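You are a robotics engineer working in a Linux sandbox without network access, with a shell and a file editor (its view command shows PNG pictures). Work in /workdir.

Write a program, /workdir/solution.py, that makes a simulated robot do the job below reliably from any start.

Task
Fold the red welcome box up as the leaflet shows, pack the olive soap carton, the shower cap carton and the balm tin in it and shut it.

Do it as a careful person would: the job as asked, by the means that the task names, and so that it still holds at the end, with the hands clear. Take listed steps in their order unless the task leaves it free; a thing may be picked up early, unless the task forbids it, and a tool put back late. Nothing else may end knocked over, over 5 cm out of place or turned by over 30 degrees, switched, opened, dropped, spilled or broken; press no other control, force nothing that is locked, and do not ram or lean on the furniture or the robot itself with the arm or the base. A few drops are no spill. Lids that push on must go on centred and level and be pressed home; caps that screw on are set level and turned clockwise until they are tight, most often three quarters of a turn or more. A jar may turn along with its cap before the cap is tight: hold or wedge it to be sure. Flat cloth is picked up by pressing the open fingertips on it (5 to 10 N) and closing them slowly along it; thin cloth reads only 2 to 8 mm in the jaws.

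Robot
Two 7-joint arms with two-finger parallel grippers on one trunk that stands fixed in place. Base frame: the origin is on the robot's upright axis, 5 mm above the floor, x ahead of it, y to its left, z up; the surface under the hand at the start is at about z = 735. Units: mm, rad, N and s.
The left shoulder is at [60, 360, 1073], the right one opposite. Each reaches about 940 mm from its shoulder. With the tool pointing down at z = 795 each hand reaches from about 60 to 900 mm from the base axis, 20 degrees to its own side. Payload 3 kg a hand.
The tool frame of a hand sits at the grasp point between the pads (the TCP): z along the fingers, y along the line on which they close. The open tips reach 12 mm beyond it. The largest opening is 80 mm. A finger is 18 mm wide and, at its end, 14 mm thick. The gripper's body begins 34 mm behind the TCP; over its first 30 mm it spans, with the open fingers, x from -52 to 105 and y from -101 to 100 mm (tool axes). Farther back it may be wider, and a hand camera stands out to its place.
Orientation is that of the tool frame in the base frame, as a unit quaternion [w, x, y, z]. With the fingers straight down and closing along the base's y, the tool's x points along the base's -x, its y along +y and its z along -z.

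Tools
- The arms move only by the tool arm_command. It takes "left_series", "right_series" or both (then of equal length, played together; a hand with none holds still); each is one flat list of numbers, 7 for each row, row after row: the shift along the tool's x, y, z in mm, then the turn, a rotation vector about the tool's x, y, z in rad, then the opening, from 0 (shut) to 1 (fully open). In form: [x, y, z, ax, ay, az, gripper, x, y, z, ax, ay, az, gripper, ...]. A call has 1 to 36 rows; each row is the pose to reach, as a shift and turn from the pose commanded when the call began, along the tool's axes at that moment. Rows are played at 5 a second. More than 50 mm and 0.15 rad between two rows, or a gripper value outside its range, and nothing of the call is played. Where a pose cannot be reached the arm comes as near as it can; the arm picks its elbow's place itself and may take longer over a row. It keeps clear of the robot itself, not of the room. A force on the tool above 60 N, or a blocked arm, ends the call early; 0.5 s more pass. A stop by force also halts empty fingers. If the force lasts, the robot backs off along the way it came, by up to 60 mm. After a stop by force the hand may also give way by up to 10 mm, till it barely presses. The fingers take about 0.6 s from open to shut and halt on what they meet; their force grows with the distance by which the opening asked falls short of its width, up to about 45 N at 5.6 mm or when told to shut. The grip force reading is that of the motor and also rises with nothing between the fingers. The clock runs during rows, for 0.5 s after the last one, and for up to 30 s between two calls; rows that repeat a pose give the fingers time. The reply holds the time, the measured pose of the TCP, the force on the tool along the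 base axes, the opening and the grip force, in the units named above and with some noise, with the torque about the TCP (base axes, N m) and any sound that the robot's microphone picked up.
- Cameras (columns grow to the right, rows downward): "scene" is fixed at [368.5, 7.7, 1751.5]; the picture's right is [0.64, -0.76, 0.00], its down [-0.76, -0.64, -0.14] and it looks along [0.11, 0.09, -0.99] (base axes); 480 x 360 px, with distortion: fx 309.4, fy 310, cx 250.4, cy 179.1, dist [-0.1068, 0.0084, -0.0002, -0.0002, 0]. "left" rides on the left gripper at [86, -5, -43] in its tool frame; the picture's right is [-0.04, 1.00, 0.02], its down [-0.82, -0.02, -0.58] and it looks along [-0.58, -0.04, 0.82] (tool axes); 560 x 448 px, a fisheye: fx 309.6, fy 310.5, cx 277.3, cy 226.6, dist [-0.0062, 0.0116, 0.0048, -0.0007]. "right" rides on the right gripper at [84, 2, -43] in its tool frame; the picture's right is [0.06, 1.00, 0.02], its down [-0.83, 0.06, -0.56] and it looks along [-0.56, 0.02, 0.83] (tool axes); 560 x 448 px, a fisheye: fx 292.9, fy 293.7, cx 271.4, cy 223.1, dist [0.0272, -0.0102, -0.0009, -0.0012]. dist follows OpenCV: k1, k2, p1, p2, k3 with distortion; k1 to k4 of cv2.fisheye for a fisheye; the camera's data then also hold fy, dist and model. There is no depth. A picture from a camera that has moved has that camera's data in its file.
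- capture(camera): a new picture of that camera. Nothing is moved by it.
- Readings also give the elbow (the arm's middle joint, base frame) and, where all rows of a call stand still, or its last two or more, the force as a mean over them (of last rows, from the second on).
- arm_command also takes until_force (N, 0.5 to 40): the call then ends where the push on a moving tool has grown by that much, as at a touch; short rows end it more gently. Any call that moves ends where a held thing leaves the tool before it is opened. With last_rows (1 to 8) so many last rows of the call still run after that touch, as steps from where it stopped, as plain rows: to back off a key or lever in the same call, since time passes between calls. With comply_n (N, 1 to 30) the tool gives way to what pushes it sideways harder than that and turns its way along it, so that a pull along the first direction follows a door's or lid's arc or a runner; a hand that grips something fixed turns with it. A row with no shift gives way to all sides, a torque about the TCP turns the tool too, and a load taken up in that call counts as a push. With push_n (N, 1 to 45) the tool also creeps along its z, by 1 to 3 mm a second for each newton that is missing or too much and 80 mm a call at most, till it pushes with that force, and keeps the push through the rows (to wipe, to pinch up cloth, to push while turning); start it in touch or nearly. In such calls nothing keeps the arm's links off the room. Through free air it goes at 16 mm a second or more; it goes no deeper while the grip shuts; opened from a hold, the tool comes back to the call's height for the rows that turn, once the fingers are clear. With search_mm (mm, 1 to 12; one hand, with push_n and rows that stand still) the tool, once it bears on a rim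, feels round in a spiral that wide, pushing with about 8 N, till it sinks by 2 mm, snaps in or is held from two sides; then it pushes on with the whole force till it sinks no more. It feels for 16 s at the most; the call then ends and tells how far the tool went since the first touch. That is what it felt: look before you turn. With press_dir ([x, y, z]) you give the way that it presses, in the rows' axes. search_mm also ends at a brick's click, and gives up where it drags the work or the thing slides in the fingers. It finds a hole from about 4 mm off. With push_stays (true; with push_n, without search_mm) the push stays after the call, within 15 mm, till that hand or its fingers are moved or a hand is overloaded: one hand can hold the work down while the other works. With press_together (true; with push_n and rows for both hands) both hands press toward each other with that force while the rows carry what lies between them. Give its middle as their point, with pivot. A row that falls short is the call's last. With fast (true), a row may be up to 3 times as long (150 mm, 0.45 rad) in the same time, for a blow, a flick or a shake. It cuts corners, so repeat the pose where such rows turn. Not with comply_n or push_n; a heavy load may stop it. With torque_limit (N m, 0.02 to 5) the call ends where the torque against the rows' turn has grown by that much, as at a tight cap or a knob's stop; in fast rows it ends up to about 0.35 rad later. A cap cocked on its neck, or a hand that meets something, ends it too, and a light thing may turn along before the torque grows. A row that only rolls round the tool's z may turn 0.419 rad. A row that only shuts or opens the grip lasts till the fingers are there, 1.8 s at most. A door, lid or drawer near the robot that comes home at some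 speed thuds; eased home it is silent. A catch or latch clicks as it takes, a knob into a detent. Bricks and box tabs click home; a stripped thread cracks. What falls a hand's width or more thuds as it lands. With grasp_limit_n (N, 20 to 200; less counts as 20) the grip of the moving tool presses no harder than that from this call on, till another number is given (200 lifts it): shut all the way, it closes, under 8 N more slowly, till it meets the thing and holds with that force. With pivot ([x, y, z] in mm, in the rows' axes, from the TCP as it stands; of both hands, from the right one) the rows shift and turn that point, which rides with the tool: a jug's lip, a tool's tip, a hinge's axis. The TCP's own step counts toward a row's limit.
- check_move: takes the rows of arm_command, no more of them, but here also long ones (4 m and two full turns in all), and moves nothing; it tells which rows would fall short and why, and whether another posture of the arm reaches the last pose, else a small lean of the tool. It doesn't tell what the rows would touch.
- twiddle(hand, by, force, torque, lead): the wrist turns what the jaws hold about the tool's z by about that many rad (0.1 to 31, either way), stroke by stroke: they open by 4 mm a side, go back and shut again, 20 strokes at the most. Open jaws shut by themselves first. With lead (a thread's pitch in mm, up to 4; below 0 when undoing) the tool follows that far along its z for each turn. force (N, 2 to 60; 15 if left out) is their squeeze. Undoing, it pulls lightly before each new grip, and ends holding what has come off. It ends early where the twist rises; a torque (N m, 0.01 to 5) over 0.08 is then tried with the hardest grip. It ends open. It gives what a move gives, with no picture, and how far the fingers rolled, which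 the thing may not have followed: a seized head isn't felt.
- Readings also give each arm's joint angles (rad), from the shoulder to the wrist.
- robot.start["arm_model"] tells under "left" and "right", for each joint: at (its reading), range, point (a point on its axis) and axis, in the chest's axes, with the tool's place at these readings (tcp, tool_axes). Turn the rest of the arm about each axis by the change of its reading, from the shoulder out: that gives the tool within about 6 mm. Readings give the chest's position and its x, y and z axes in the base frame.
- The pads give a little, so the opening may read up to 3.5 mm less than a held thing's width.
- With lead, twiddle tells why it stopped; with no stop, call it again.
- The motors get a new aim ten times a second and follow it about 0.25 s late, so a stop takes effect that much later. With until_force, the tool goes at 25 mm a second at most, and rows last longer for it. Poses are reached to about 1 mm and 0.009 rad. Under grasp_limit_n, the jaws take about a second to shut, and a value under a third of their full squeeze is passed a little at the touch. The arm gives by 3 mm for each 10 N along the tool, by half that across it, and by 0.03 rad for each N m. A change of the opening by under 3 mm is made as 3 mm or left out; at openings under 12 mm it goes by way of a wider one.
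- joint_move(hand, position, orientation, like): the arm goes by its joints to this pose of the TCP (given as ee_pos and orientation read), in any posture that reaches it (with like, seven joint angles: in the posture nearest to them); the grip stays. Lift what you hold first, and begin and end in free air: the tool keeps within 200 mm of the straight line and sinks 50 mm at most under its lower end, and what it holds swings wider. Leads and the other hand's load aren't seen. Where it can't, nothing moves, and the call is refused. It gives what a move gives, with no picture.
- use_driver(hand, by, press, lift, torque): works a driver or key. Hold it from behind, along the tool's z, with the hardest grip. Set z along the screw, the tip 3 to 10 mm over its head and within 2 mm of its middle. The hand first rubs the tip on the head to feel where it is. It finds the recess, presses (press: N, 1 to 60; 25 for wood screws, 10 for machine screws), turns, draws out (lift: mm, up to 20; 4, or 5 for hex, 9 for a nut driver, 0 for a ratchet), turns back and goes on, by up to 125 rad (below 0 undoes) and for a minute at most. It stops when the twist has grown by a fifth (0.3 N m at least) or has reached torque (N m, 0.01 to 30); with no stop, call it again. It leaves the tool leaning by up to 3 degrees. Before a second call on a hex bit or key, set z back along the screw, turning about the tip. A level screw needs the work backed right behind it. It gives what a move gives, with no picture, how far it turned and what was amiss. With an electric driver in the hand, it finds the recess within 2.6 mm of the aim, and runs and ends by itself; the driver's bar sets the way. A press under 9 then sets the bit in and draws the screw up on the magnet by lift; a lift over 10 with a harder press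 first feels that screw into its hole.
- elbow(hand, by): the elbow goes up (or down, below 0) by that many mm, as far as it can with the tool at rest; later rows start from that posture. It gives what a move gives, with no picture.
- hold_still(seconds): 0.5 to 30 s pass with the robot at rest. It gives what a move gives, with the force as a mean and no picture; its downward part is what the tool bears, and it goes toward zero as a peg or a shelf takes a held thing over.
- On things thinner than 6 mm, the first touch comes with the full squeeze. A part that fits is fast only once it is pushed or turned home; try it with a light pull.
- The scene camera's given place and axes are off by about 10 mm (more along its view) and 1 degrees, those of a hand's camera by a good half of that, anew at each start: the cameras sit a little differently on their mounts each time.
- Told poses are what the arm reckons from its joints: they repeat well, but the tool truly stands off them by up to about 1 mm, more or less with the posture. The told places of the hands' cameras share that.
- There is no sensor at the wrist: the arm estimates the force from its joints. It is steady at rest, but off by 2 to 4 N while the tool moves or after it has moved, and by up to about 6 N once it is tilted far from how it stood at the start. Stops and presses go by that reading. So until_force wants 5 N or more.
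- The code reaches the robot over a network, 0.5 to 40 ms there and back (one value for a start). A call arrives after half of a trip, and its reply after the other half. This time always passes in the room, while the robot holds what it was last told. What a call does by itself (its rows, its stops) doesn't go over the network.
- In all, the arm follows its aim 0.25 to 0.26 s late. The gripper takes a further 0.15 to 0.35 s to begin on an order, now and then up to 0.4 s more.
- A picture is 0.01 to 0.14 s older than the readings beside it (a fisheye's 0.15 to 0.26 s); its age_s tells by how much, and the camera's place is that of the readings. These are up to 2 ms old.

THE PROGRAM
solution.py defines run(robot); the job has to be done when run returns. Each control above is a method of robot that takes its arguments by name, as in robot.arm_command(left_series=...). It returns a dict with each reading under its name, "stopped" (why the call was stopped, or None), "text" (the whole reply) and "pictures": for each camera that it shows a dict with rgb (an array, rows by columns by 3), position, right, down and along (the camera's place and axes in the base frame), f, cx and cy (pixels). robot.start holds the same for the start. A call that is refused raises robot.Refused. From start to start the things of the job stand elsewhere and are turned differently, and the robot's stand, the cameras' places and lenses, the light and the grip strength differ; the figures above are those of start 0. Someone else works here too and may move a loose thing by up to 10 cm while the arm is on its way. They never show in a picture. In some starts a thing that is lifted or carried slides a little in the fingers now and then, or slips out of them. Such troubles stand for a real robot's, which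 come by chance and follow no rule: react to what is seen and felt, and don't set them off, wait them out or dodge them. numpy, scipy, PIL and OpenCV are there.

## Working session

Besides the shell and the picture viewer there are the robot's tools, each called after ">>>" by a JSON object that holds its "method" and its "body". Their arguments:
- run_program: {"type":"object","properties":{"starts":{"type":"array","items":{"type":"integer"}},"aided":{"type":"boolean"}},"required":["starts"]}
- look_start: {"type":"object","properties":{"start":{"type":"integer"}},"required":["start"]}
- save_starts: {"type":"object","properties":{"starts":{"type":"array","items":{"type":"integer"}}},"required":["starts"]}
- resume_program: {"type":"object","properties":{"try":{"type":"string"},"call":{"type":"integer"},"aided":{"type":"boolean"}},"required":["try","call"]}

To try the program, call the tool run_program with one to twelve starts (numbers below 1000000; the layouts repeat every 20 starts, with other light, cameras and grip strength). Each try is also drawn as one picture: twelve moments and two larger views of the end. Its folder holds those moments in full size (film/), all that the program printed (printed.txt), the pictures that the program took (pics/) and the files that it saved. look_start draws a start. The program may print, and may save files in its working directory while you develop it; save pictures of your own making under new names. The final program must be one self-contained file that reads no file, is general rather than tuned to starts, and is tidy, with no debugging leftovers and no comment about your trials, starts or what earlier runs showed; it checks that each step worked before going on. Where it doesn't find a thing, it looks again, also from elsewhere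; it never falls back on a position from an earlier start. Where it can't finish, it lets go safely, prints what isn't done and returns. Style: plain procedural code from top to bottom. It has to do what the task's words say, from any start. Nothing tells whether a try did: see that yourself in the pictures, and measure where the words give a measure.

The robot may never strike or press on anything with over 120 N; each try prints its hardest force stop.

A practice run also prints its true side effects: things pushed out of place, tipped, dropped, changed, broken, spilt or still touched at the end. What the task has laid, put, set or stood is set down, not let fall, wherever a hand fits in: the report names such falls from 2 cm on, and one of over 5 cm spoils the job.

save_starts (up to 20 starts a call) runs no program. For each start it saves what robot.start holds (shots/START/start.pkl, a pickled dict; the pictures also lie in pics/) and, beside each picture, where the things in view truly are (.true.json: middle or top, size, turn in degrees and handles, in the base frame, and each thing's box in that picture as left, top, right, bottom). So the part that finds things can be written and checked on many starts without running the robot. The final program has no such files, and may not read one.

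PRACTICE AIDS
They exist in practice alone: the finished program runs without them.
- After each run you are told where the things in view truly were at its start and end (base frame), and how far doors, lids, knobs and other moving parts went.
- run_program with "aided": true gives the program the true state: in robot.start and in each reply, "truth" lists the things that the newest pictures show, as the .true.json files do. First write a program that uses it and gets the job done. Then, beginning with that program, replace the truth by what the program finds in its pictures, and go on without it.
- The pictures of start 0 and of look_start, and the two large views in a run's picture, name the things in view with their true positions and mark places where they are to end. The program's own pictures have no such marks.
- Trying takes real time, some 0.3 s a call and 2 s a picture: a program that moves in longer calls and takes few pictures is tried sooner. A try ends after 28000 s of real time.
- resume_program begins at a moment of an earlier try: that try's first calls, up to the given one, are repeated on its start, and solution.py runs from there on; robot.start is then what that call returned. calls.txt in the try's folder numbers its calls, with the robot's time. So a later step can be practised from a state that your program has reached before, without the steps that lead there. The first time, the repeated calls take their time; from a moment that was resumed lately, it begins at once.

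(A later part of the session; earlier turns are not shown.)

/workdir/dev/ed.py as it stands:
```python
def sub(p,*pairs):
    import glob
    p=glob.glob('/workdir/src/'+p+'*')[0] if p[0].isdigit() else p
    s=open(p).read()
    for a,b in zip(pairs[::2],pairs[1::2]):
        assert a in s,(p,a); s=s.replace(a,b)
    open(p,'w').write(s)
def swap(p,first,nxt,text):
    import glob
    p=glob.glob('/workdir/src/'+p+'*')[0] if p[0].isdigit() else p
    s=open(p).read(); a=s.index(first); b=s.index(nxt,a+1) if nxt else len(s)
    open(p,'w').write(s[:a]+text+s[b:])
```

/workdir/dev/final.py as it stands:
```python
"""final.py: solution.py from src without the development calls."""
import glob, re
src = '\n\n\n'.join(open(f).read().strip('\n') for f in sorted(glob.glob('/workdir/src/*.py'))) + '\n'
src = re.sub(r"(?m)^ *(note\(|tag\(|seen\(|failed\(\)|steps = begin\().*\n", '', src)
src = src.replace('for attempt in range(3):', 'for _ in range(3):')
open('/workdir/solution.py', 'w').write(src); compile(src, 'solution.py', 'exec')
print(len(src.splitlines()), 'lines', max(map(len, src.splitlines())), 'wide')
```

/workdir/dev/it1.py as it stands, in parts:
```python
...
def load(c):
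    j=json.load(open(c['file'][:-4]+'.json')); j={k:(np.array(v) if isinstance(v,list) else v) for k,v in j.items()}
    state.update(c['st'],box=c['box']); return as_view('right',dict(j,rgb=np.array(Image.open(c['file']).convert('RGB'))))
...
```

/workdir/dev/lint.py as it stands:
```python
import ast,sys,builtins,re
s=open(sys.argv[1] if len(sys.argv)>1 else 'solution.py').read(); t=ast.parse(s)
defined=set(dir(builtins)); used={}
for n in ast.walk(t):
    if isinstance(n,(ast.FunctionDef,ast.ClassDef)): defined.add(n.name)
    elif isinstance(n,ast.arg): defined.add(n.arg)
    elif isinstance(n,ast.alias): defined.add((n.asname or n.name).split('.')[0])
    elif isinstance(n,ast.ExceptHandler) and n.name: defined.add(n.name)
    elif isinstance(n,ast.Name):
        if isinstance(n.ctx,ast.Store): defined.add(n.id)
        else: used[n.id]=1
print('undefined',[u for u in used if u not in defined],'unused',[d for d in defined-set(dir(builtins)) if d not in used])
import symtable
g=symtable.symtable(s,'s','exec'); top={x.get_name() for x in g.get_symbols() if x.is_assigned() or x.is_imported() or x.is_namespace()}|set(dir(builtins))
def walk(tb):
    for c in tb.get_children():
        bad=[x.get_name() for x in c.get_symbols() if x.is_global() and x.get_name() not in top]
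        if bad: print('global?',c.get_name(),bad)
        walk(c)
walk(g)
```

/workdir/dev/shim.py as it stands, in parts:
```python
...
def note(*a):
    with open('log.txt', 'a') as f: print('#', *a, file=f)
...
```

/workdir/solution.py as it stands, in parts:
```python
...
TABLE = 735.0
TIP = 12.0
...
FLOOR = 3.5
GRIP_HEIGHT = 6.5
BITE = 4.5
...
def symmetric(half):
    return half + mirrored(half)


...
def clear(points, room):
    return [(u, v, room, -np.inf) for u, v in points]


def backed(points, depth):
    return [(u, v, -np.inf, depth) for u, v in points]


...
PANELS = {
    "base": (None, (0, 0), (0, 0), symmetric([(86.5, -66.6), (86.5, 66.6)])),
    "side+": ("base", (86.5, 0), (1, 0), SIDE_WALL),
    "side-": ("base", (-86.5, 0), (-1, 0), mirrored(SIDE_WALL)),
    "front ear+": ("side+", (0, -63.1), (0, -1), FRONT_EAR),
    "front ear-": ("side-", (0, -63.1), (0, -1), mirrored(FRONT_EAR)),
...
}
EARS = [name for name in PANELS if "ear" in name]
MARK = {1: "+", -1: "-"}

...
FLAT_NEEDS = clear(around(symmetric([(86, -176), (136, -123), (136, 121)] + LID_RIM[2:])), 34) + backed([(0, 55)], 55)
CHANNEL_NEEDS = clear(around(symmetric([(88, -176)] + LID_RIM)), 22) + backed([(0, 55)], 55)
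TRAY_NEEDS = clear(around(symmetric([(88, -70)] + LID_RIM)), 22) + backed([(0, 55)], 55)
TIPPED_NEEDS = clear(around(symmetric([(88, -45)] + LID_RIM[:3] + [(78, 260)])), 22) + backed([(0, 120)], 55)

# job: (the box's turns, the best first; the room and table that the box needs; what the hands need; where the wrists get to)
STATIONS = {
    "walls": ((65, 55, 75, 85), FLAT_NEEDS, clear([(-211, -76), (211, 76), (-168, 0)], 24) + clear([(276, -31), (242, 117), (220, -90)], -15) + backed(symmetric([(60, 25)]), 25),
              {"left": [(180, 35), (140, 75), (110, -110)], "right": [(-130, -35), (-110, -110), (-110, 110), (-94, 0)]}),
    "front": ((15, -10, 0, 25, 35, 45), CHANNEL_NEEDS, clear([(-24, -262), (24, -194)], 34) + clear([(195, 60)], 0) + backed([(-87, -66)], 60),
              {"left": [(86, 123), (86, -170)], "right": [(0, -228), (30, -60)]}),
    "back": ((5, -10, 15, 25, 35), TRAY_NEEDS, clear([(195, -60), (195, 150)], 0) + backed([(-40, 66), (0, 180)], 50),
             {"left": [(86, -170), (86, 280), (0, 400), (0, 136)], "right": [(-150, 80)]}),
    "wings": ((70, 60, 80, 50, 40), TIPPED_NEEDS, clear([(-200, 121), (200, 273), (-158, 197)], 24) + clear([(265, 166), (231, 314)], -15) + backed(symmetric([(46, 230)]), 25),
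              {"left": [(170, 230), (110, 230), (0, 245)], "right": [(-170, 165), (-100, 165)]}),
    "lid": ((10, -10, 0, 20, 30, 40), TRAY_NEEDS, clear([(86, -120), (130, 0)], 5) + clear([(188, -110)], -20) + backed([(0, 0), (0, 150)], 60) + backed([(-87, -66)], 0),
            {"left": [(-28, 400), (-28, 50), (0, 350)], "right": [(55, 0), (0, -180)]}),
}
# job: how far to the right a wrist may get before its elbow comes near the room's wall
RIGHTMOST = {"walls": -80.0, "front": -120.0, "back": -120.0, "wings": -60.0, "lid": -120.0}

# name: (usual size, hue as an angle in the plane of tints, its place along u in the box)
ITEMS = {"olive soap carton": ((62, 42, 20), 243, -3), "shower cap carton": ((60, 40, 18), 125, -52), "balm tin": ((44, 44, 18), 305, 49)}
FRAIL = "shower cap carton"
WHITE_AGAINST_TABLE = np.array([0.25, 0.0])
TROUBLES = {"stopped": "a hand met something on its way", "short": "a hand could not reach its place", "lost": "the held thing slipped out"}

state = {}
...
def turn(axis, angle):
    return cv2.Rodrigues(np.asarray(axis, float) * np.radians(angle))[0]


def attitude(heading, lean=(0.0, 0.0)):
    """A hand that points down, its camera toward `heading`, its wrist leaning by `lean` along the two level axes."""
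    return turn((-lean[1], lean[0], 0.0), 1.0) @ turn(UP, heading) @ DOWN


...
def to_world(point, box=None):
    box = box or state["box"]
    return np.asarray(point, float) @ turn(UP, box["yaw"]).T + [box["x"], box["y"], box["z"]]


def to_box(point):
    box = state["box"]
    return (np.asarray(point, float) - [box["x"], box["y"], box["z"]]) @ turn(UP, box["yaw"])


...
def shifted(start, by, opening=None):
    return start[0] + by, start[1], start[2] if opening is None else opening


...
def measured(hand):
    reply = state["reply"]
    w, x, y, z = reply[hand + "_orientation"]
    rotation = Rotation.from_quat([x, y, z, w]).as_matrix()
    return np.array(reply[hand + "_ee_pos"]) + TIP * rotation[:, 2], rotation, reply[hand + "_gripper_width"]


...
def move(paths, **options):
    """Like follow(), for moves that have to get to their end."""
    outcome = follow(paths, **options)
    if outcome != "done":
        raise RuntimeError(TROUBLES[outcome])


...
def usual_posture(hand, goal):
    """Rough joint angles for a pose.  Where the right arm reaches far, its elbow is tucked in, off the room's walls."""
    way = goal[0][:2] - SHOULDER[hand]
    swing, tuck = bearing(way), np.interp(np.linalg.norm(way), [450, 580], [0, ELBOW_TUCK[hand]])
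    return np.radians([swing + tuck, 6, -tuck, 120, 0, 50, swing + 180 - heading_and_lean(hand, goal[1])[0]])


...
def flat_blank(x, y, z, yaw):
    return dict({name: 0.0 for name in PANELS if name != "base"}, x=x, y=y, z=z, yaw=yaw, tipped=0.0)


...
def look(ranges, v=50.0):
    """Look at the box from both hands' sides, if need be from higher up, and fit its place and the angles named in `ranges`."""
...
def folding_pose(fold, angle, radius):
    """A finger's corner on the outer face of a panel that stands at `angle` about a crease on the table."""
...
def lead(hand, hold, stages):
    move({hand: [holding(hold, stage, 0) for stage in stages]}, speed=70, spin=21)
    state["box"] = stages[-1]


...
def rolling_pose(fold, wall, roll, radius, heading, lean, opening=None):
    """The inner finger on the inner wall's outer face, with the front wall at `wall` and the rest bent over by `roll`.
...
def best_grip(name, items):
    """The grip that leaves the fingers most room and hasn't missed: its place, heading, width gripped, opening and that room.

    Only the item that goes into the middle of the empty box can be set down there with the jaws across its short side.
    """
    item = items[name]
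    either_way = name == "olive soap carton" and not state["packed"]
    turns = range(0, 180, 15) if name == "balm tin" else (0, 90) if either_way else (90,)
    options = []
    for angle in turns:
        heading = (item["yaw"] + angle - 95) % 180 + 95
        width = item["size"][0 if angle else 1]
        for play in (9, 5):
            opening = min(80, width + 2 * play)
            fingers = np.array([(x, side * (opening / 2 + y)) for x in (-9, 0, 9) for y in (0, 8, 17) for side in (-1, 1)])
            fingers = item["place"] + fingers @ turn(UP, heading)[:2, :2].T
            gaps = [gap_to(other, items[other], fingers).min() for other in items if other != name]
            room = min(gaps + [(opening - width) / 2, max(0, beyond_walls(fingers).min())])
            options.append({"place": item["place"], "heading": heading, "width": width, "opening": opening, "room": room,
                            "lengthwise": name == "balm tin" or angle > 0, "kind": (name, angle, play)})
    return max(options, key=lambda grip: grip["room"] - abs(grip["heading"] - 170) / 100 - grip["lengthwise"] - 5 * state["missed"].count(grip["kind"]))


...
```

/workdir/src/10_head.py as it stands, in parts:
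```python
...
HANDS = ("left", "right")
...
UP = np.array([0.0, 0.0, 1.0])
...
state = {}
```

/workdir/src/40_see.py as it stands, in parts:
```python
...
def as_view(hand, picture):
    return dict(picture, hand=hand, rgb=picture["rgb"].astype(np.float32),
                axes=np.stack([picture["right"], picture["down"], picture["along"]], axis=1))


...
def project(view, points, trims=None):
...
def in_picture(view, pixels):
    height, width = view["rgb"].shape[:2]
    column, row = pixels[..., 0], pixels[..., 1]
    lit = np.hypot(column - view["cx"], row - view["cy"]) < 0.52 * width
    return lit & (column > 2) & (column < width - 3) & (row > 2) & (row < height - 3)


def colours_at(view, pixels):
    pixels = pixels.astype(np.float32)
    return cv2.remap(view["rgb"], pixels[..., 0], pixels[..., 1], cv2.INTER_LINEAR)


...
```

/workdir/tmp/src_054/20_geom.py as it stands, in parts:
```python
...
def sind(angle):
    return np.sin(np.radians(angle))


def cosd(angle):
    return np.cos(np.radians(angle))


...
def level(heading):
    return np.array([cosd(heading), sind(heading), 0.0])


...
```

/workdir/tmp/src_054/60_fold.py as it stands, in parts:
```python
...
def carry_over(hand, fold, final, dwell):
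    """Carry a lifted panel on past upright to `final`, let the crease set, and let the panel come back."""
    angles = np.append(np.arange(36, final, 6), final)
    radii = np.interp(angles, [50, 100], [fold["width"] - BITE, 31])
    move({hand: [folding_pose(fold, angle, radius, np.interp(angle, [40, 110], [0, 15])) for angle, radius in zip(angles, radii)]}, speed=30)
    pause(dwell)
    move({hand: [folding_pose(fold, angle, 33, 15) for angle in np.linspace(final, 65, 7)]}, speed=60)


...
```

```bash
cd /workdir && python3 dev/final.py && awk 'length>135{print NR": "$0}' solution.py | wc -l; awk 'length>135{print $0}' solution.py; ls runs/076_start205/pics | head -12; ls tmp | grep -i leaf
```

```text
1595 lines 178 wide
33
    return [point for start, end in sides for point in np.linspace(start, end, int(np.linalg.norm(end - start) / 40) + 1, endpoint=False)]
    "walls": ((65, 55, 75, 85), FLAT_NEEDS, clear([(-211, -76), (211, 76), (-168, 0)], 24) + clear([(276, -31), (242, 117), (220, -90)], -15) + backed(symmetric([(60, 25)]), 25),
    "front": ((15, -10, 0, 25, 35, 45), CHANNEL_NEEDS, clear([(-24, -262), (24, -194)], 34) + clear([(195, 60)], 0) + backed([(-87, -66)], 60),
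    "wings": ((70, 60, 80, 50, 40), TIPPED_NEEDS, clear([(-200, 121), (200, 273), (-158, 197)], 24) + clear([(265, 166), (231, 314)], -15) + backed(symmetric([(46, 230)]), 25),
    "lid": ((10, -10, 0, 20, 30, 40), TRAY_NEEDS, clear([(86, -120), (130, 0)], 5) + clear([(188, -110)], -20) + backed([(0, 0), (0, 150)], 60) + backed([(-87, -66)], 0),
ITEMS = {"olive soap carton": ((62, 42, 20), 243, -3), "shower cap carton": ((60, 40, 18), 125, -52), "balm tin": ((44, 44, 18), 305, 49)}
TROUBLES = {"stopped": "a hand met something on its way", "short": "a hand could not reach its place", "lost": "the held thing slipped out"}
        seconds = max(max(np.linalg.norm(goal[hand][0] - last[hand][0]) / speed, np.linalg.norm(change[hand]) / spin) for hand in paths)
                rows[hand].append((last[hand][0] + part * (goal[hand][0] - last[hand][0]), attitude(angles[0], angles[1:]), goal[hand][2]))
        state["reply"] = state["robot"].joint_move(hand=hand, position=(tip - TIP * rotation[:, 2]).tolist(), like=usual_posture(hand, goal).tolist(),
    goals = {hand: (np.array([x, y, state["box"]["z"] + height]), attitude(heading), 80) for hand, (x, y, height, heading) in PARKED.items()}
    lines = [(level(skew)[:2], offset) for skew in np.arange(-25, 25, 0.5) for offset in level(skew) @ to_world((0, 40, 0)) - np.arange(40, 350, 2)]
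    outward = sum(way * (covered[-0.2 * way] & covered[-2.5 * way] & ~covered[0.2 * way] & ~covered[2.5 * way] & ~covered[5.0 * way]) for way in (1, -1))
    outlines = [np.concatenate([corners + part * (np.roll(corners, -1, axis=0) - corners) for part in (0, 0.25, 0.5, 0.75)], axis=1).reshape(-1, 2) for corners in outlines]
    """For places (x, y) of the box: how far each (u, v, room, depth) of `needs` lacks room from other things and depth on the table."""
                costs += np.maximum((reach - 590) / 45, (560 - reach) / 55) ** 4 + (np.maximum(RIGHTMOST[job] - spots[:, 1], 0) / 8) ** 2
    """Where fingertips can move the flat blank: points, the ways into the card there, and which lie on its edge and not on its face."""
    parts = to_world(point - 12 * inward + [[0, 0, 0], 110 * level(heading), 105 * level(heading + 90), 105 * level(heading - 90)], place)
    travel({hand: pose(point - 15 * on_edge * inward + 12 * UP, rotations[hand], 0) for hand, (point, inward, on_edge) in spots.items()}, 120)
    fold["crease"] = fold["crease"] + outward * (outward @ (to_box(measured(hand)[0]) - to_box(folding_pose(fold, 0, fold["width"])[0])))
    lead(hand, hold, [dict(box, **{key: box[key] + step / count * (goal[key] - box[key]) for key in goal}) for step in range(1, count + 1)])
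        rotation = attitude(90 - 90 * sign, (sign * np.interp(angle, [0, 90, 130, 160], [7, 18, 18, 6]), end * np.interp(angle, [0, 60, 100, 140], [5, 15, 15, 8])))
    """Lift the front wall by its edge till its crease gives a little, so that the edge stays off the table for a fingertip to get under it."""
    move({"right": [folding_pose(fold, angle, fold["width"] - np.interp(angle, [12, 45], [BITE, 3])) for angle in range(15, 44, 4)]}, speed=25)
    move({"right": [rolling_pose(fold, wall, 0, radius, heading, lean, 70) for wall, radius, heading, lean in stages]}, speed=25, spin=15)
    move({"right": [rolling_pose(fold, 90, roll, np.interp(roll, [30, 80], [13, 24]), 180, 22, 70) for roll in range(10, 91, 10)]}, speed=12)
    move({"right": [rolling_pose(fold, 90, roll, radius, 180, lean) for roll, radius, lean in np.linspace((100, 44, 22), (150, 37, 0), 11)]}, speed=10, spin=10, until_force=30)
    state["box"].update({name: 90.0 for name in ("front wall", "wall top", "inner wall", "side+", "side-", "front ear+", "front ear-")})
    look({name: (0, 90) for name in (["front wall"] if state["clicks"] else ["front wall", "wall top", "inner wall", "side+", "side-"])}, 20)
        fits = [fit_item(name, points, place) for points in patches if on_table(points).mean() > 0 and np.linalg.norm(points.mean(axis=0) - SHOULDER["right"]) < 790]
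    return max(options, key=lambda grip: grip["room"] - abs(grip["heading"] - 170) / 100 - grip["lengthwise"] - 5 * state["missed"].count(grip["kind"]))
    move({"left": [astride_hinge(angle) for angle in angles], "right": [before_flap(angle, min(115, 182 - angle)) for angle in angles]}, speed=15)
    state.update({"robot": robot, "reply": robot.start, "box": flat_blank(0.0, 0.0, TABLE, 0.0), "share": 0.0, "clicks": 0, "carrying": False,
000_left.json
000_left.png
000_right.json
000_right.png
000_scene.json
000_scene.png
003_left.json
003_left.png
004_right.json
004_right.png
008_right.json
008_right.png
```

```bash
cd /workdir && python3 - <<'E'
import cv2, numpy as np, json, glob
# leaflet crops, rectified, from the hand camera picture that sees it best
exec(''.join(open(f).read() for f in sorted(glob.glob('/workdir/src/[124]0_*.py'))))
L={'076_start205':(840,165,863,-93),'076_start200':(861,265,867,-73),'076_start201':(766,215,870,-98),'076_start239':(821,153,881,-89),'075_start207':(811,10,867,-113),'075_start217':(842,-53,866,-104)}
state['trims']={h:np.zeros(6) for h in HANDS}
out=[]
for run,(x,y,z,yaw) in L.items():
    best=None
    r=level(yaw); n=level(yaw-90); up=UP*cosd(25)-n*sind(25); nn=np.cross(r,up)
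    U,V=np.meshgrid(np.linspace(-190,190,520),np.linspace(150,-150,410))
    P=np.array([x,y,z])+U[...,None]*r+V[...,None]*up
    for f in glob.glob(f'runs/{run}/pics/*_[lr]*.json'):
        c=json.load(open(f)); c={k:(np.array(v) if isinstance(v,list) else v) for k,v in c.items()}
        c['rgb']=cv2.imread(f[:-5]+'.png'); c.setdefault('f',c.get('fx'))
        v=as_view('left',c); px=project(v,P[::40,::40])
        vis=in_picture(v,px).mean(); area=cv2.contourArea(px[[0,0,-1,-1],[0,-1,-1,0]].astype(np.float32))
        s=area*vis**6
        if best is None or s>best[0]: best=(s,v)
    out.append(colours_at(best[1],project(best[1],P)).astype(np.uint8))
cv2.imwrite('tmp/leaf6.png',np.vstack([np.hstack(out[:3]),np.hstack(out[3:])]))
E
```

```text
(no output)
```

View /workdir/tmp/leaf6.png

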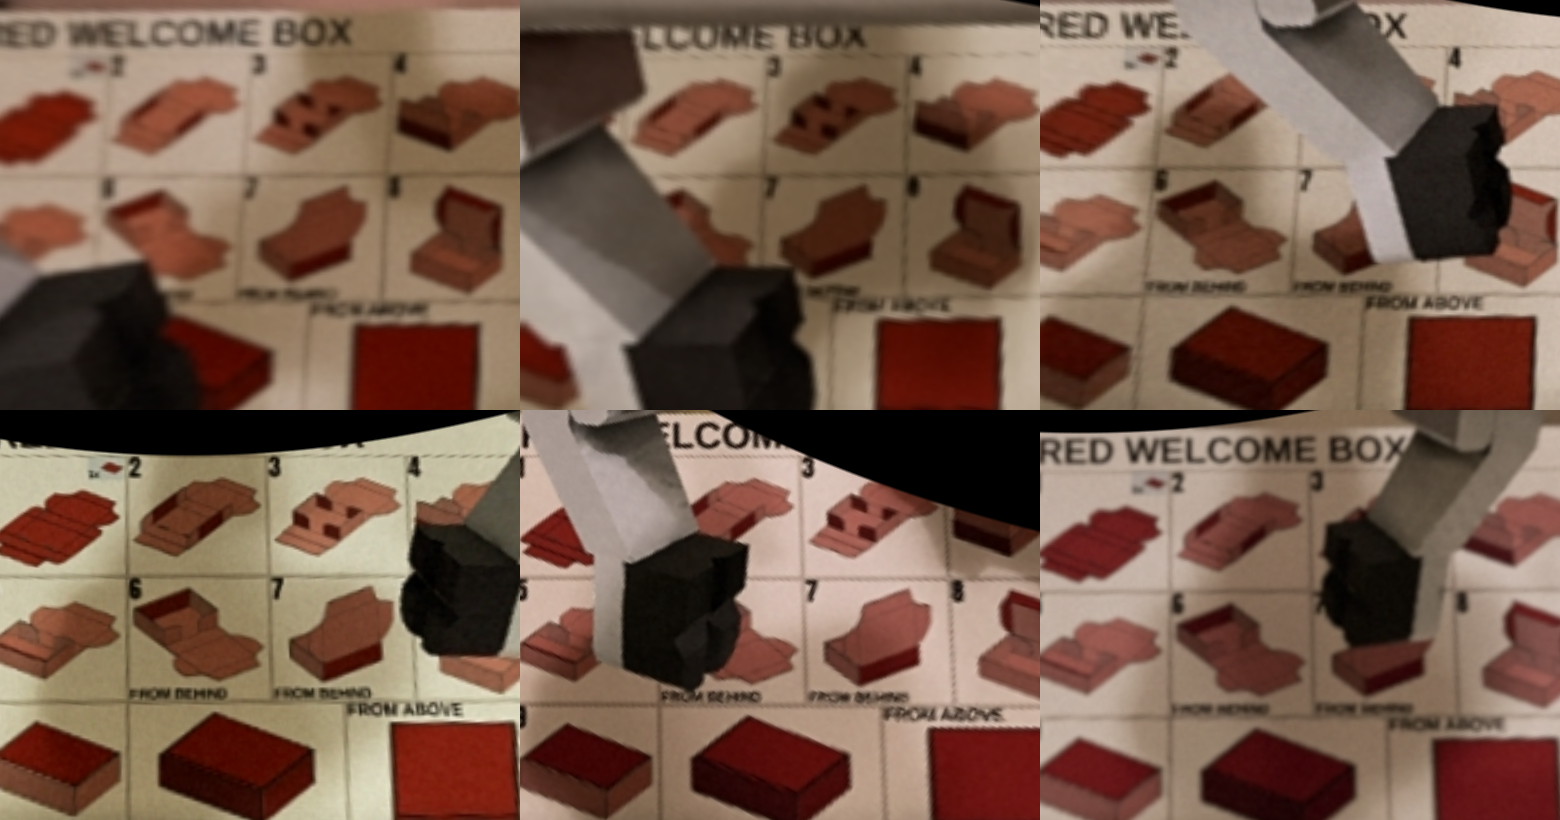

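```bash
cd /workdir && cp -r src tmp/src_before_wrap && cp solution.py tmp/before.py && python3 - <<'E'
import sys; sys.path.insert(0,'dev')
from ed import *
swap('10', '# job: (the box', '# job: how far', '''# job: (the box's turns, the best first; the room and table that the box needs; what the hands need; where the wrists get to)
STATIONS = {
    "walls": ((65, 55, 75, 85), FLAT_NEEDS,
              clear([(-211, -76), (211, 76), (-168, 0)], 24) + clear([(276, -31), (242, 117), (220, -90)], -15)
              + backed(symmetric([(60, 25)]), 25),
              {"left": [(180, 35), (140, 75), (110, -110)], "right": [(-130, -35), (-110, -110), (-110, 110), (-94, 0)]}),
    "front": ((15, -10, 0, 25, 35, 45), CHANNEL_NEEDS,
              clear([(-24, -262), (24, -194)], 34) + clear([(195, 60)], 0) + backed([(-87, -66)], 60),
              {"left": [(86, 123), (86, -170)], "right": [(0, -228), (30, -60)]}),
    "back": ((5, -10, 15, 25, 35), TRAY_NEEDS,
             clear([(195, -60), (195, 150)], 0) + backed([(-40, 66), (0, 180)], 50),
             {"left": [(86, -170), (86, 280), (0, 400), (0, 136)], "right": [(-150, 80)]}),
    "wings": ((70, 60, 80, 50, 40), TIPPED_NEEDS,
              clear([(-200, 121), (200, 273), (-158, 197)], 24) + clear([(265, 166), (231, 314)], -15)
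              + backed(symmetric([(46, 230)]), 25),
              {"left": [(170, 230), (110, 230), (0, 245)], "right": [(-170, 165), (-100, 165)]}),
    "lid": ((10, -10, 0, 20, 30, 40), TRAY_NEEDS,
            clear([(86, -120), (130, 0)], 5) + clear([(188, -110)], -20)
            + backed([(0, 0), (0, 150)], 60) + backed([(-87, -66)], 0),
            {"left": [(-28, 400), (-28, 50), (0, 350)], "right": [(55, 0), (0, -180)]}),
}
''')
sub('10', '''ITEMS = {"olive soap carton": ((62, 42, 20), 243, -3), "shower cap carton": ((60, 40, 18), 125, -52), "balm tin": ((44, 44, 18), 305, 49)}''',
'''ITEMS = {
    "olive soap carton": ((62, 42, 20), 243, -3),
    "shower cap carton": ((60, 40, 18), 125, -52),
    "balm tin": ((44, 44, 18), 305, 49),
}''',
'''TROUBLES = {"stopped": "a hand met something on its way", "short": "a hand could not reach its place", "lost": "the held thing slipped out"}''',
'''TROUBLES = {
    "stopped": "a hand met something on its way",
    "short": "a hand could not reach its place",
    "lost": "the held thing slipped out",
}''')
sub('50', '''"""For places (x, y) of the box: how far each (u, v, room, depth) of `needs` lacks room from other things and depth on the table."""''',
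 '''"""For places of the box: how far each (u, v, room, depth) of `needs` lacks room from other things and depth on the table."""''',
 '''"""Where fingertips can move the flat blank: points, the ways into the card there, and which lie on its edge and not on its face."""''',
 '''"""Where fingertips can move the flat blank: points, the ways into the card there, and which of them lie on its edge."""''')
sub('60', '''"""Lift the front wall by its edge till its crease gives a little, so that the edge stays off the table for a fingertip to get under it."""''',
 '''"""Lift the front wall by its edge till its crease gives a little, so that a fingertip can then get under the edge."""''')
E
cat > dev/wrap.py <<'E'
import glob,re,io,tokenize
LIM=130
def breaks(line, open_cols):
    stack=list(open_cols); out=[]; q=None
    for i,ch in enumerate(line):
        if q:
            if ch==q: q=None
            continue
        if ch in '"\'': q=ch
        elif ch in '([{': stack.append(i+1)
        elif ch in ')]}': stack and stack.pop()
        elif ch==' ' and stack and line[:i].strip():
            rest=line[i+1:]
            kind=0 if rest.startswith('for ') else 0.3 if rest.startswith('if ') else 0.5 if line[i-1]==',' else 1.2 if re.match(r'(and|or|[-+&]) ',rest) else None
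            if kind==0.5 and re.search(r'for [\w(), ]*$',line[:i]) and not re.search(r'for [\w(), ]* in [\w(), ]*$',line[:i]): kind=None
            if kind is not None and i<=LIM and stack[-1]+len(rest)<=LIM: out.append((len(stack)+kind-i/400,i,stack[-1]))
    return out,stack
for f in sorted(glob.glob('src/*.py')):
    res=[]; stack=[]
    for line in open(f).read().split('\n'):
        code='' if line.strip().startswith(('"""','#')) else line
        opts,new=breaks(code,stack)
        if len(line)>LIM and not line.strip().startswith('note('):
            if opts:
                _,i,col=min(opts); two=[line[:i],' '*col+line[i+1:]]; res+=two; print('\n'.join(two))
            else: res.append(line); print('!!',line)
        else: res.append(line)
        stack=new if line.strip() else []
    open(f,'w').write('\n'.join(res))
E
python3 dev/wrap.py
```

```text
    return [point for start, end in sides
            for point in np.linspace(start, end, int(np.linalg.norm(end - start) / 40) + 1, endpoint=False)]
    return to_world(np.asarray(point, float) - rotation @ np.asarray(spot, float)), turn(UP,
                                                                                         state["box"]["yaw"]) @ rotation, opening
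        seconds = max(max(np.linalg.norm(goal[hand][0] - last[hand][0]) / speed, np.linalg.norm(change[hand]) / spin)
                      for hand in paths)
                rows[hand].append((last[hand][0] + part * (goal[hand][0] - last[hand][0]), attitude(angles[0], angles[1:]),
                                   goal[hand][2]))
    move({hand: [shifted(state[hand], (height - 5) * UP), shifted(state[hand], height * UP)] for hand in hands}, speed=150,
         wait=1)
        state["reply"] = state["robot"].joint_move(hand=hand, position=(tip - TIP * rotation[:, 2]).tolist(),
                                                   like=usual_posture(hand, goal).tolist(),
    goals = {hand: (np.array([x, y, state["box"]["z"] + height]), attitude(heading), 80)
             for hand, (x, y, height, heading) in PARKED.items()}
    lines = [(level(skew)[:2], offset) for skew in np.arange(-25, 25, 0.5)
             for offset in level(skew) @ to_world((0, 40, 0)) - np.arange(40, 350, 2)]
    outward = sum(way * (covered[-0.2 * way] & covered[-2.5 * way] & ~covered[0.2 * way] & ~covered[2.5 * way]
                         & ~covered[5.0 * way]) for way in (1, -1))
    outlines = [np.concatenate([corners + part * (np.roll(corners, -1, axis=0) - corners) for part in (0, 0.25, 0.5, 0.75)],
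                               axis=1).reshape(-1, 2) for corners in outlines]
                costs += np.maximum((reach - 590) / 45,
                                    (560 - reach) / 55) ** 4 + (np.maximum(RIGHTMOST[job] - spots[:, 1], 0) / 8) ** 2
    parts = to_world(point - 12 * inward
                     + [[0, 0, 0], 110 * level(heading), 105 * level(heading + 90), 105 * level(heading - 90)], place)
    pair = np.unravel_index(np.argmax((steps + 0.2 * ndimage.uniform_filter(1.0 * steps)) * np.outer(sureness, sureness)),
                            steps.shape)
    travel({hand: pose(point - 15 * on_edge * inward + 12 * UP, rotations[hand], 0)
            for hand, (point, inward, on_edge) in spots.items()}, 120)
        paths[hand] = [(to_world(tip, place), turn(UP, place["yaw"]) @ rotations[hand], 0)
                       for tip, place in zip(tips, way + way[-1:])]
    fold["crease"] = fold["crease"] + outward * (outward @ (to_box(measured(hand)[0])
                                                            - to_box(folding_pose(fold, 0, fold["width"])[0])))
    move({hand: [folding_pose(fold, angle, np.interp(angle, [50, 100], [fold["width"] - BITE, 31])) for angle in angles]},
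         speed=30)
    lead(hand, hold,
         [dict(box, **{key: box[key] + step / count * (goal[key] - box[key]) for key in goal}) for step in range(1, count + 1)])
        along, normal = np.array([-sign * sind(angle), end * cosd(angle), 0]), np.array([sign * cosd(angle), end * sind(angle),
                                                                                         0])
        rotation = attitude(90 - 90 * sign, (sign * np.interp(angle, [0, 90, 130, 160], [7, 18, 18, 6]),
                                             end * np.interp(angle, [0, 60, 100, 140], [5, 15, 15, 8])))
    move({"right": [folding_pose(fold, angle, fold["width"] - np.interp(angle, [12, 45], [BITE, 3]))
                    for angle in range(15, 44, 4)]}, speed=25)
    move({"right": [rolling_pose(fold, wall, 0, radius, heading, lean, 70) for wall, radius, heading, lean in stages]}, speed=25,
         spin=15)
    move({"right": [rolling_pose(fold, 90, roll, np.interp(roll, [30, 80], [13, 24]), 180, 22, 70)
                    for roll in range(10, 91, 10)]}, speed=12)
    move({"right": [rolling_pose(fold, 90, roll, radius, 180, 22, 70) for roll, radius in ((60, 22), (68, 42), (90, 44))]},
         speed=25)
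    move({"right": [rolling_pose(fold, 90, roll, radius, 180, lean)
                    for roll, radius, lean in np.linspace((100, 44, 22), (150, 37, 0), 11)]}, speed=10, spin=10, until_force=30)
!!     """Squeeze the inner wall against the ears, with a new grip each time that it sticks on the floor.  Tells whether it is there."""
    state["box"].update({name: 90.0
                         for name in ("front wall", "wall top", "inner wall", "side+", "side-", "front ear+", "front ear-")})
    look({name: (0, 90)
          for name in (["front wall"] if state["clicks"] else ["front wall", "wall top", "inner wall", "side+", "side-"])}, 20)
        fits = [fit_item(name, points, place) for points in patches
                if on_table(points).mean() > 0 and np.linalg.norm(points.mean(axis=0) - SHOULDER["right"]) < 790]
    return max(options, key=lambda grip: grip["room"] - abs(grip["heading"] - 170) / 100 - grip["lengthwise"]
               - 5 * state["missed"].count(grip["kind"]))
    state["carrying"] = grip["height"] < FLOOR + GRIP_HEIGHT + 6.5 and (grip_lightly
                                                                        if name == FRAIL else grip_firmly)(grip["width"])
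    move({"left": [astride_hinge(angle) for angle in angles],
          "right": [before_flap(angle, min(115, 182 - angle)) for angle in angles]}, speed=15)
    state.update({"robot": robot, "reply": robot.start, "box": flat_blank(0.0, 0.0, TABLE, 0.0), "share": 0.0, "clicks": 0,
                  "carrying": False,
```

```bash
cd /workdir && python3 - <<'E'
import sys,re,glob
def rep(num, old, new):
    f=glob.glob(f'src/{num}_*.py')[0]; s=open(f).read()
    pat=r'\s+'.join(map(re.escape, old.split()))
    m=re.findall(pat,s); assert len(m)==1,(len(m),old)
    open(f,'w').write(re.sub(pat,lambda _:new,s))
rep('20','return to_world(np.asarray(point, float) - rotation @ np.asarray(spot, float)), turn(UP, state["box"]["yaw"]) @ rotation, opening',
 '''tip = np.asarray(point, float) - rotation @ np.asarray(spot, float)
    return to_world(tip), turn(UP, state["box"]["yaw"]) @ rotation, opening''')
rep('30','rows[hand].append((last[hand][0] + part * (goal[hand][0] - last[hand][0]), attitude(angles[0], angles[1:]), goal[hand][2]))',
 '''tip = last[hand][0] + part * (goal[hand][0] - last[hand][0])
                rows[hand].append((tip, attitude(angles[0], angles[1:]), goal[hand][2]))''')
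rep('30','move({hand: [shifted(state[hand], (height - 5) * UP), shifted(state[hand], height * UP)] for hand in hands}, speed=150, wait=1)',
 'move({hand: [shifted(state[hand], lift * UP) for lift in (height - 5, height)] for hand in hands}, speed=150, wait=1)')
rep('30','''tip, rotation, _ = goal try: state["reply"] = state["robot"].joint_move(hand=hand, position=(tip - TIP * rotation[:, 2]).tolist(), like=usual_posture(hand, goal).tolist(),
 orientation=np.roll(Rotation.from_matrix(rotation).as_quat(), 1).tolist())''',
 '''position = goal[0] - TIP * goal[1][:, 2]
    orientation = np.roll(Rotation.from_matrix(goal[1]).as_quat(), 1)
    try:
        state["reply"] = state["robot"].joint_move(hand=hand, position=position.tolist(), orientation=orientation.tolist(),
                                                   like=usual_posture(hand, goal).tolist())''')
rep('40','''outward = sum(way * (covered[-0.2 * way] & covered[-2.5 * way] & ~covered[0.2 * way] & ~covered[2.5 * way] & ~covered[5.0 * way]) for way in (1, -1))''',
 '''outward = sum(way * (covered[-0.2 * way] & covered[-2.5 * way] & ~(covered[0.2 * way] | covered[2.5 * way] | covered[5 * way]))
                  for way in (1, -1))''')
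rep('40','''outlines = [np.concatenate([corners + part * (np.roll(corners, -1, axis=0) - corners) for part in (0, 0.25, 0.5, 0.75)], axis=1).reshape(-1, 2) for corners in outlines]''',
 '''outlines = [np.linspace(corners, np.roll(corners, -1, axis=0), 4, False, axis=1).reshape(-1, 2) for corners in outlines]''')
rep('50','''costs += np.maximum((reach - 590) / 45, (560 - reach) / 55) ** 4 + (np.maximum(RIGHTMOST[job] - spots[:, 1], 0) / 8) ** 2''',
 '''costs += np.maximum((reach - 590) / 45, (560 - reach) / 55) ** 4
                costs += (np.maximum(RIGHTMOST[job] - spots[:, 1], 0) / 8) ** 2''')
rep('50','''parts = to_world(point - 12 * inward + [[0, 0, 0], 110 * level(heading), 105 * level(heading + 90), 105 * level(heading - 90)], place)''',
 '''hand_parts = [np.zeros(3), 110 * level(heading), 105 * level(heading + 90), 105 * level(heading - 90)]
    parts = to_world(point - 12 * inward + hand_parts, place)''')
rep('50','''pair = np.unravel_index(np.argmax((steps + 0.2 * ndimage.uniform_filter(1.0 * steps)) * np.outer(sureness, sureness)), steps.shape)''',
 '''worth = (steps + 0.2 * ndimage.uniform_filter(1.0 * steps)) * np.outer(sureness, sureness)
    pair = np.unravel_index(worth.argmax(), worth.shape)''')
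rep('60','''fold["crease"] = fold["crease"] + outward * (outward @ (to_box(measured(hand)[0]) - to_box(folding_pose(fold, 0, fold["width"])[0])))''',
 '''offset = to_box(measured(hand)[0]) - to_box(folding_pose(fold, 0, fold["width"])[0])
    fold["crease"] = fold["crease"] + outward * (outward @ offset)''')
rep('60','''move({hand: [folding_pose(fold, angle, np.interp(angle, [50, 100], [fold["width"] - BITE, 31])) for angle in angles]}, speed=30)''',
 '''radii = np.interp(angles, [50, 100], [fold["width"] - BITE, 31])
    move({hand: [folding_pose(fold, angle, radius) for angle, radius in zip(angles, radii)]}, speed=30)''')
rep('60','''lead(hand, hold, [dict(box, **{key: box[key] + step / count * (goal[key] - box[key]) for key in goal}) for step in range(1, count + 1)])''',
 '''parts = np.arange(1, count + 1) / count
    lead(hand, hold, [dict(box, **{key: box[key] + part * (goal[key] - box[key]) for key in goal}) for part in parts])''')
rep('60','''along, normal = np.array([-sign * sind(angle), end * cosd(angle), 0]), np.array([sign * cosd(angle), end * sind(angle), 0])''',
 '''along = np.array([-sign * sind(angle), end * cosd(angle), 0])
        normal = np.array([sign * cosd(angle), end * sind(angle), 0])''')
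rep('60','''move({"right": [folding_pose(fold, angle, fold["width"] - np.interp(angle, [12, 45], [BITE, 3])) for angle in range(15, 44, 4)]}, speed=25)''',
 '''path = [folding_pose(fold, angle, fold["width"] - np.interp(angle, [12, 45], [BITE, 3])) for angle in range(15, 44, 4)]
    move({"right": path}, speed=25)''')
rep('60','''move({"right": [rolling_pose(fold, wall, 0, radius, heading, lean, 70) for wall, radius, heading, lean in stages]}, speed=25, spin=15)''',
 '''path = [rolling_pose(fold, wall, 0, radius, heading, lean, 70) for wall, radius, heading, lean in stages]
    move({"right": path}, speed=25, spin=15)''')
rep('60','''move({"right": [rolling_pose(fold, 90, roll, np.interp(roll, [30, 80], [13, 24]), 180, 22, 70) for roll in range(10, 91, 10)]}, speed=12)''',
 '''bend = [rolling_pose(fold, 90, roll, np.interp(roll, [30, 80], [13, 24]), 180, 22, 70) for roll in range(10, 91, 10)]
    move({"right": bend}, speed=12)''')
rep('60','''move({"right": [rolling_pose(fold, 90, roll, radius, 180, 22, 70) for roll, radius in ((60, 22), (68, 42), (90, 44))]}, speed=25)''',
 '''to_edge = [rolling_pose(fold, 90, roll, radius, 180, 22, 70) for roll, radius in ((60, 22), (68, 42), (90, 44))]
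    move({"right": to_edge}, speed=25)''')
rep('60','''move({"right": [rolling_pose(fold, 90, roll, radius, 180, lean) for roll, radius, lean in np.linspace((100, 44, 22), (150, 37, 0), 11)]}, speed=10, spin=10, until_force=30)''',
 '''stages = np.linspace((100, 44, 22), (150, 37, 0), 11)
    path = [rolling_pose(fold, 90, roll, radius, 180, lean) for roll, radius, lean in stages]
    move({"right": path}, speed=10, spin=10, until_force=30)''')
rep('60','''Squeeze the inner wall against the ears, with a new grip each time that it sticks on the floor. Tells whether it is there.''',
 '''Squeeze the inner wall against the ears, gripping anew while it sticks on the floor.  Tells whether it is there.''')
rep('60','''state["box"].update({name: 90.0 for name in ("front wall", "wall top", "inner wall", "side+", "side-", "front ear+", "front ear-")})''',
 '''state["box"].update({name: 90.0 for name in LOCKED_WALLS + ["front ear+", "front ear-"]})''')
rep('60','''look({name: (0, 90) for name in (["front wall"] if state["clicks"] else ["front wall", "wall top", "inner wall", "side+", "side-"])}, 20)''',
 '''look({name: (0, 90) for name in (["front wall"] if state["clicks"] else LOCKED_WALLS)}, 20)''')
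rep('10','''EARS = [name for name in PANELS if "ear" in name]''','''EARS = [name for name in PANELS if "ear" in name]
LOCKED_WALLS = ["front wall", "wall top", "inner wall", "side+", "side-"]''')
rep('70','''options.append({"place": item["place"], "heading": heading, "width": width, "opening": opening, "room": room,
 "lengthwise": name == "balm tin" or angle > 0, "kind": (name, angle, play)})
 return max(options, key=lambda grip: grip["room"] - abs(grip["heading"] - 170) / 100 - grip["lengthwise"] - 5 * state["missed"].count(grip["kind"]))''',
 '''grip = {"place": item["place"], "heading": heading, "width": width, "opening": opening, "room": room,
                    "lengthwise": name == "balm tin" or angle > 0, "kind": (name, angle, play)}
            options.append((room - abs(heading - 170) / 100 - grip["lengthwise"] - 5 * state["missed"].count(grip["kind"]), grip))
    return max(options, key=lambda option: option[0])[1]''')
rep('70','''state["carrying"] = grip["height"] < FLOOR + GRIP_HEIGHT + 6.5 and (grip_lightly if name == FRAIL else grip_firmly)(grip["width"])''',
 '''take = grip_lightly if name == FRAIL else grip_firmly
    state["carrying"] = grip["height"] < FLOOR + GRIP_HEIGHT + 6.5 and take(grip["width"])''')
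rep('90','''state.update({"robot": robot, "reply": robot.start, "box": flat_blank(0.0, 0.0, TABLE, 0.0), "share": 0.0, "clicks": 0, "carrying": False,
 "packed": {}, "missed": [], "table tint": {}, "trims": {hand: np.zeros(6) for hand in HANDS}})''',
 '''state.update({"robot": robot, "reply": robot.start, "box": flat_blank(0.0, 0.0, TABLE, 0.0), "share": 0.0,
                  "table tint": {}, "trims": {hand: np.zeros(6) for hand in HANDS},
                  "clicks": 0, "carrying": False, "packed": {}, "missed": []})''')
import numpy as np
c=np.random.rand(5,2)
assert np.allclose(np.linspace(c, np.roll(c, -1, axis=0), 4, False, axis=1).reshape(-1, 2), np.concatenate([c + part * (np.roll(c, -1, axis=0) - c) for part in (0, 0.25, 0.5, 0.75)], axis=1).reshape(-1, 2))
E
python3 dev/final.py && python3 dev/lint.py && grep -n "note(\|tag(\|seen(\|failed(\|begin(\|open(\|truth" solution.py; python3 - <<'E'
import ast,difflib
a=ast.unparse(ast.parse(open('/workdir/tmp/before.py').read())).splitlines(); b=ast.unparse(ast.parse(open('/workdir/solution.py').read())).splitlines()
d=[l for l in difflib.unified_diff(a,b,lineterm='',n=0) if l[0]=='-']
print(len(d)); print('\n'.join(l[:70] for l in d))
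import importlib.util
s=importlib.util.spec_from_file_location('s','/workdir/solution.py'); m=importlib.util.module_from_spec(s); s.loader.exec_module(m); print('imports ok')
E
tail -62 solution.py
```

```text
1641 lines 131 wide
undefined [] unused ['run', '_']
30
--- 
-    return (to_world(np.asarray(point, float) - rotation @ np.asarray
-                rows[hand].append((last[hand][0] + part * (goal[hand]
-    move({hand: [shifted(state[hand], (height - 5) * UP), shifted(sta
-    tip, rotation, _ = goal
-        state['reply'] = state['robot'].joint_move(hand=hand, positio
-    outward = sum((way * (covered[-0.2 * way] & covered[-2.5 * way] &
-    outlines = [np.concatenate([corners + part * (np.roll(corners, -1
-    """For places (x, y) of the box: how far each (u, v, room, depth)
-                costs += np.maximum((reach - 590) / 45, (560 - reach)
-    """Where fingertips can move the flat blank: points, the ways int
-    parts = to_world(point - 12 * inward + [[0, 0, 0], 110 * level(he
-    pair = np.unravel_index(np.argmax((steps + 0.2 * ndimage.uniform_
-    fold['crease'] = fold['crease'] + outward * (outward @ (to_box(me
-    move({hand: [folding_pose(fold, angle, np.interp(angle, [50, 100]
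-    lead(hand, hold, [dict(box, **{key: box[key] + step / count * (go
-        along, normal = (np.array([-sign * sind(angle), end * cosd(an
-    """Lift the front wall by its edge till its crease gives a little
-    move({'right': [folding_pose(fold, angle, fold['width'] - np.inte
-    move({'right': [rolling_pose(fold, wall, 0, radius, heading, lean
-    move({'right': [rolling_pose(fold, 90, roll, np.interp(roll, [30,
-    move({'right': [rolling_pose(fold, 90, roll, radius, 180, 22, 70)
-    move({'right': [rolling_pose(fold, 90, roll, radius, 180, lean) f
-    """Squeeze the inner wall against the ears, with a new grip each 
-    state['box'].update({name: 90.0 for name in ('front wall', 'wall 
-    look({name: (0, 90) for name in (['front wall'] if state['clicks'
-            options.append({'place': item['place'], 'heading': headin
-    return max(options, key=lambda grip: grip['room'] - abs(grip['hea
-    state['carrying'] = grip['height'] < FLOOR + GRIP_HEIGHT + 6.5 an
-    state.update({'robot': robot, 'reply': robot.start, 'box': flat_b
imports ok
        start = (state[hand][0], rotation, state[hand][2])
        lift = max(0.0, state["box"]["z"] + 200 - start[0][2])
        away = shifted(start, -min(lift, 50) * rotation[:, 2])
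        if follow({hand: [start, away, shifted(away, max(0.0, lift - 50) * UP)]}, speed=80, wait=1) == "done":
            break


def back_off():
    """Set down what is carried, let go of everything and take the hands up."""
    if state["carrying"]:
        feel({"right": (state["box"]["z"] + 5 - state["right"][0][2]) * UP})
        state["carrying"] = False
    for hand in HANDS[::-1]:
        state[hand] = measured(hand)
        set_jaws(hand, min(80, max(30, measured(hand)[2] + 8)))
        withdraw(hand)
    settle(HANDS)


def guarded(what, action):
    """Give what the action gives; if it runs into trouble, tell of it, back off and give None."""
    try:
        return action()
    except (RuntimeError, state["robot"].Refused) as trouble:
        print("Trouble when trying to", what + ":", trouble)
        back_off()
        return None


def try_step(what, action, has_worked):
    """Do a step, up to three times, till it has worked.  Gives up where its result can't be seen in two looks."""
    for _ in range(3):
        guarded(what, action)
        worked = guarded(what, has_worked)
        if worked is None:
            worked = guarded(what, has_worked)
        if worked is None or worked:
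            return bool(worked)
        print("Not yet done:", what)
    return False


def run(robot):
    state.update({"robot": robot, "reply": robot.start, "box": flat_blank(0.0, 0.0, TABLE, 0.0), "share": 0.0,
                  "table tint": {}, "trims": {hand: np.zeros(6) for hand in HANDS},
                  "clicks": 0, "carrying": False, "packed": {}, "missed": []})
    state.update({hand: measured(hand) for hand in HANDS})
    steps = [("find the flat box", survey, blank_is_known),
             ("turn it to the hands", lay_out, lies_ready),
             ("fold up the sides", fold_sides, sides_stand),
             ("fold in the ears", fold_ears, ears_are_in),
             ("fold and lock the front wall", fold_front, front_is_locked),
             ("crease the back wall", fold_back, back_is_creased),
             ("fold the lid's flap", fold_flap, flap_is_bent),
             ("fold the lid's wings", fold_wings, wings_stand),
             ("stand the box on its base", set_tray_down, stands_on_base),
             ("pack the toiletries", pack, all_are_packed),
             ("shut the lid", shut, is_shut)]
    while steps and try_step(*steps[0]):
        steps.pop(0)
    if steps:
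        print("Left undone:", ", ".join(step[0] for step in steps))
```

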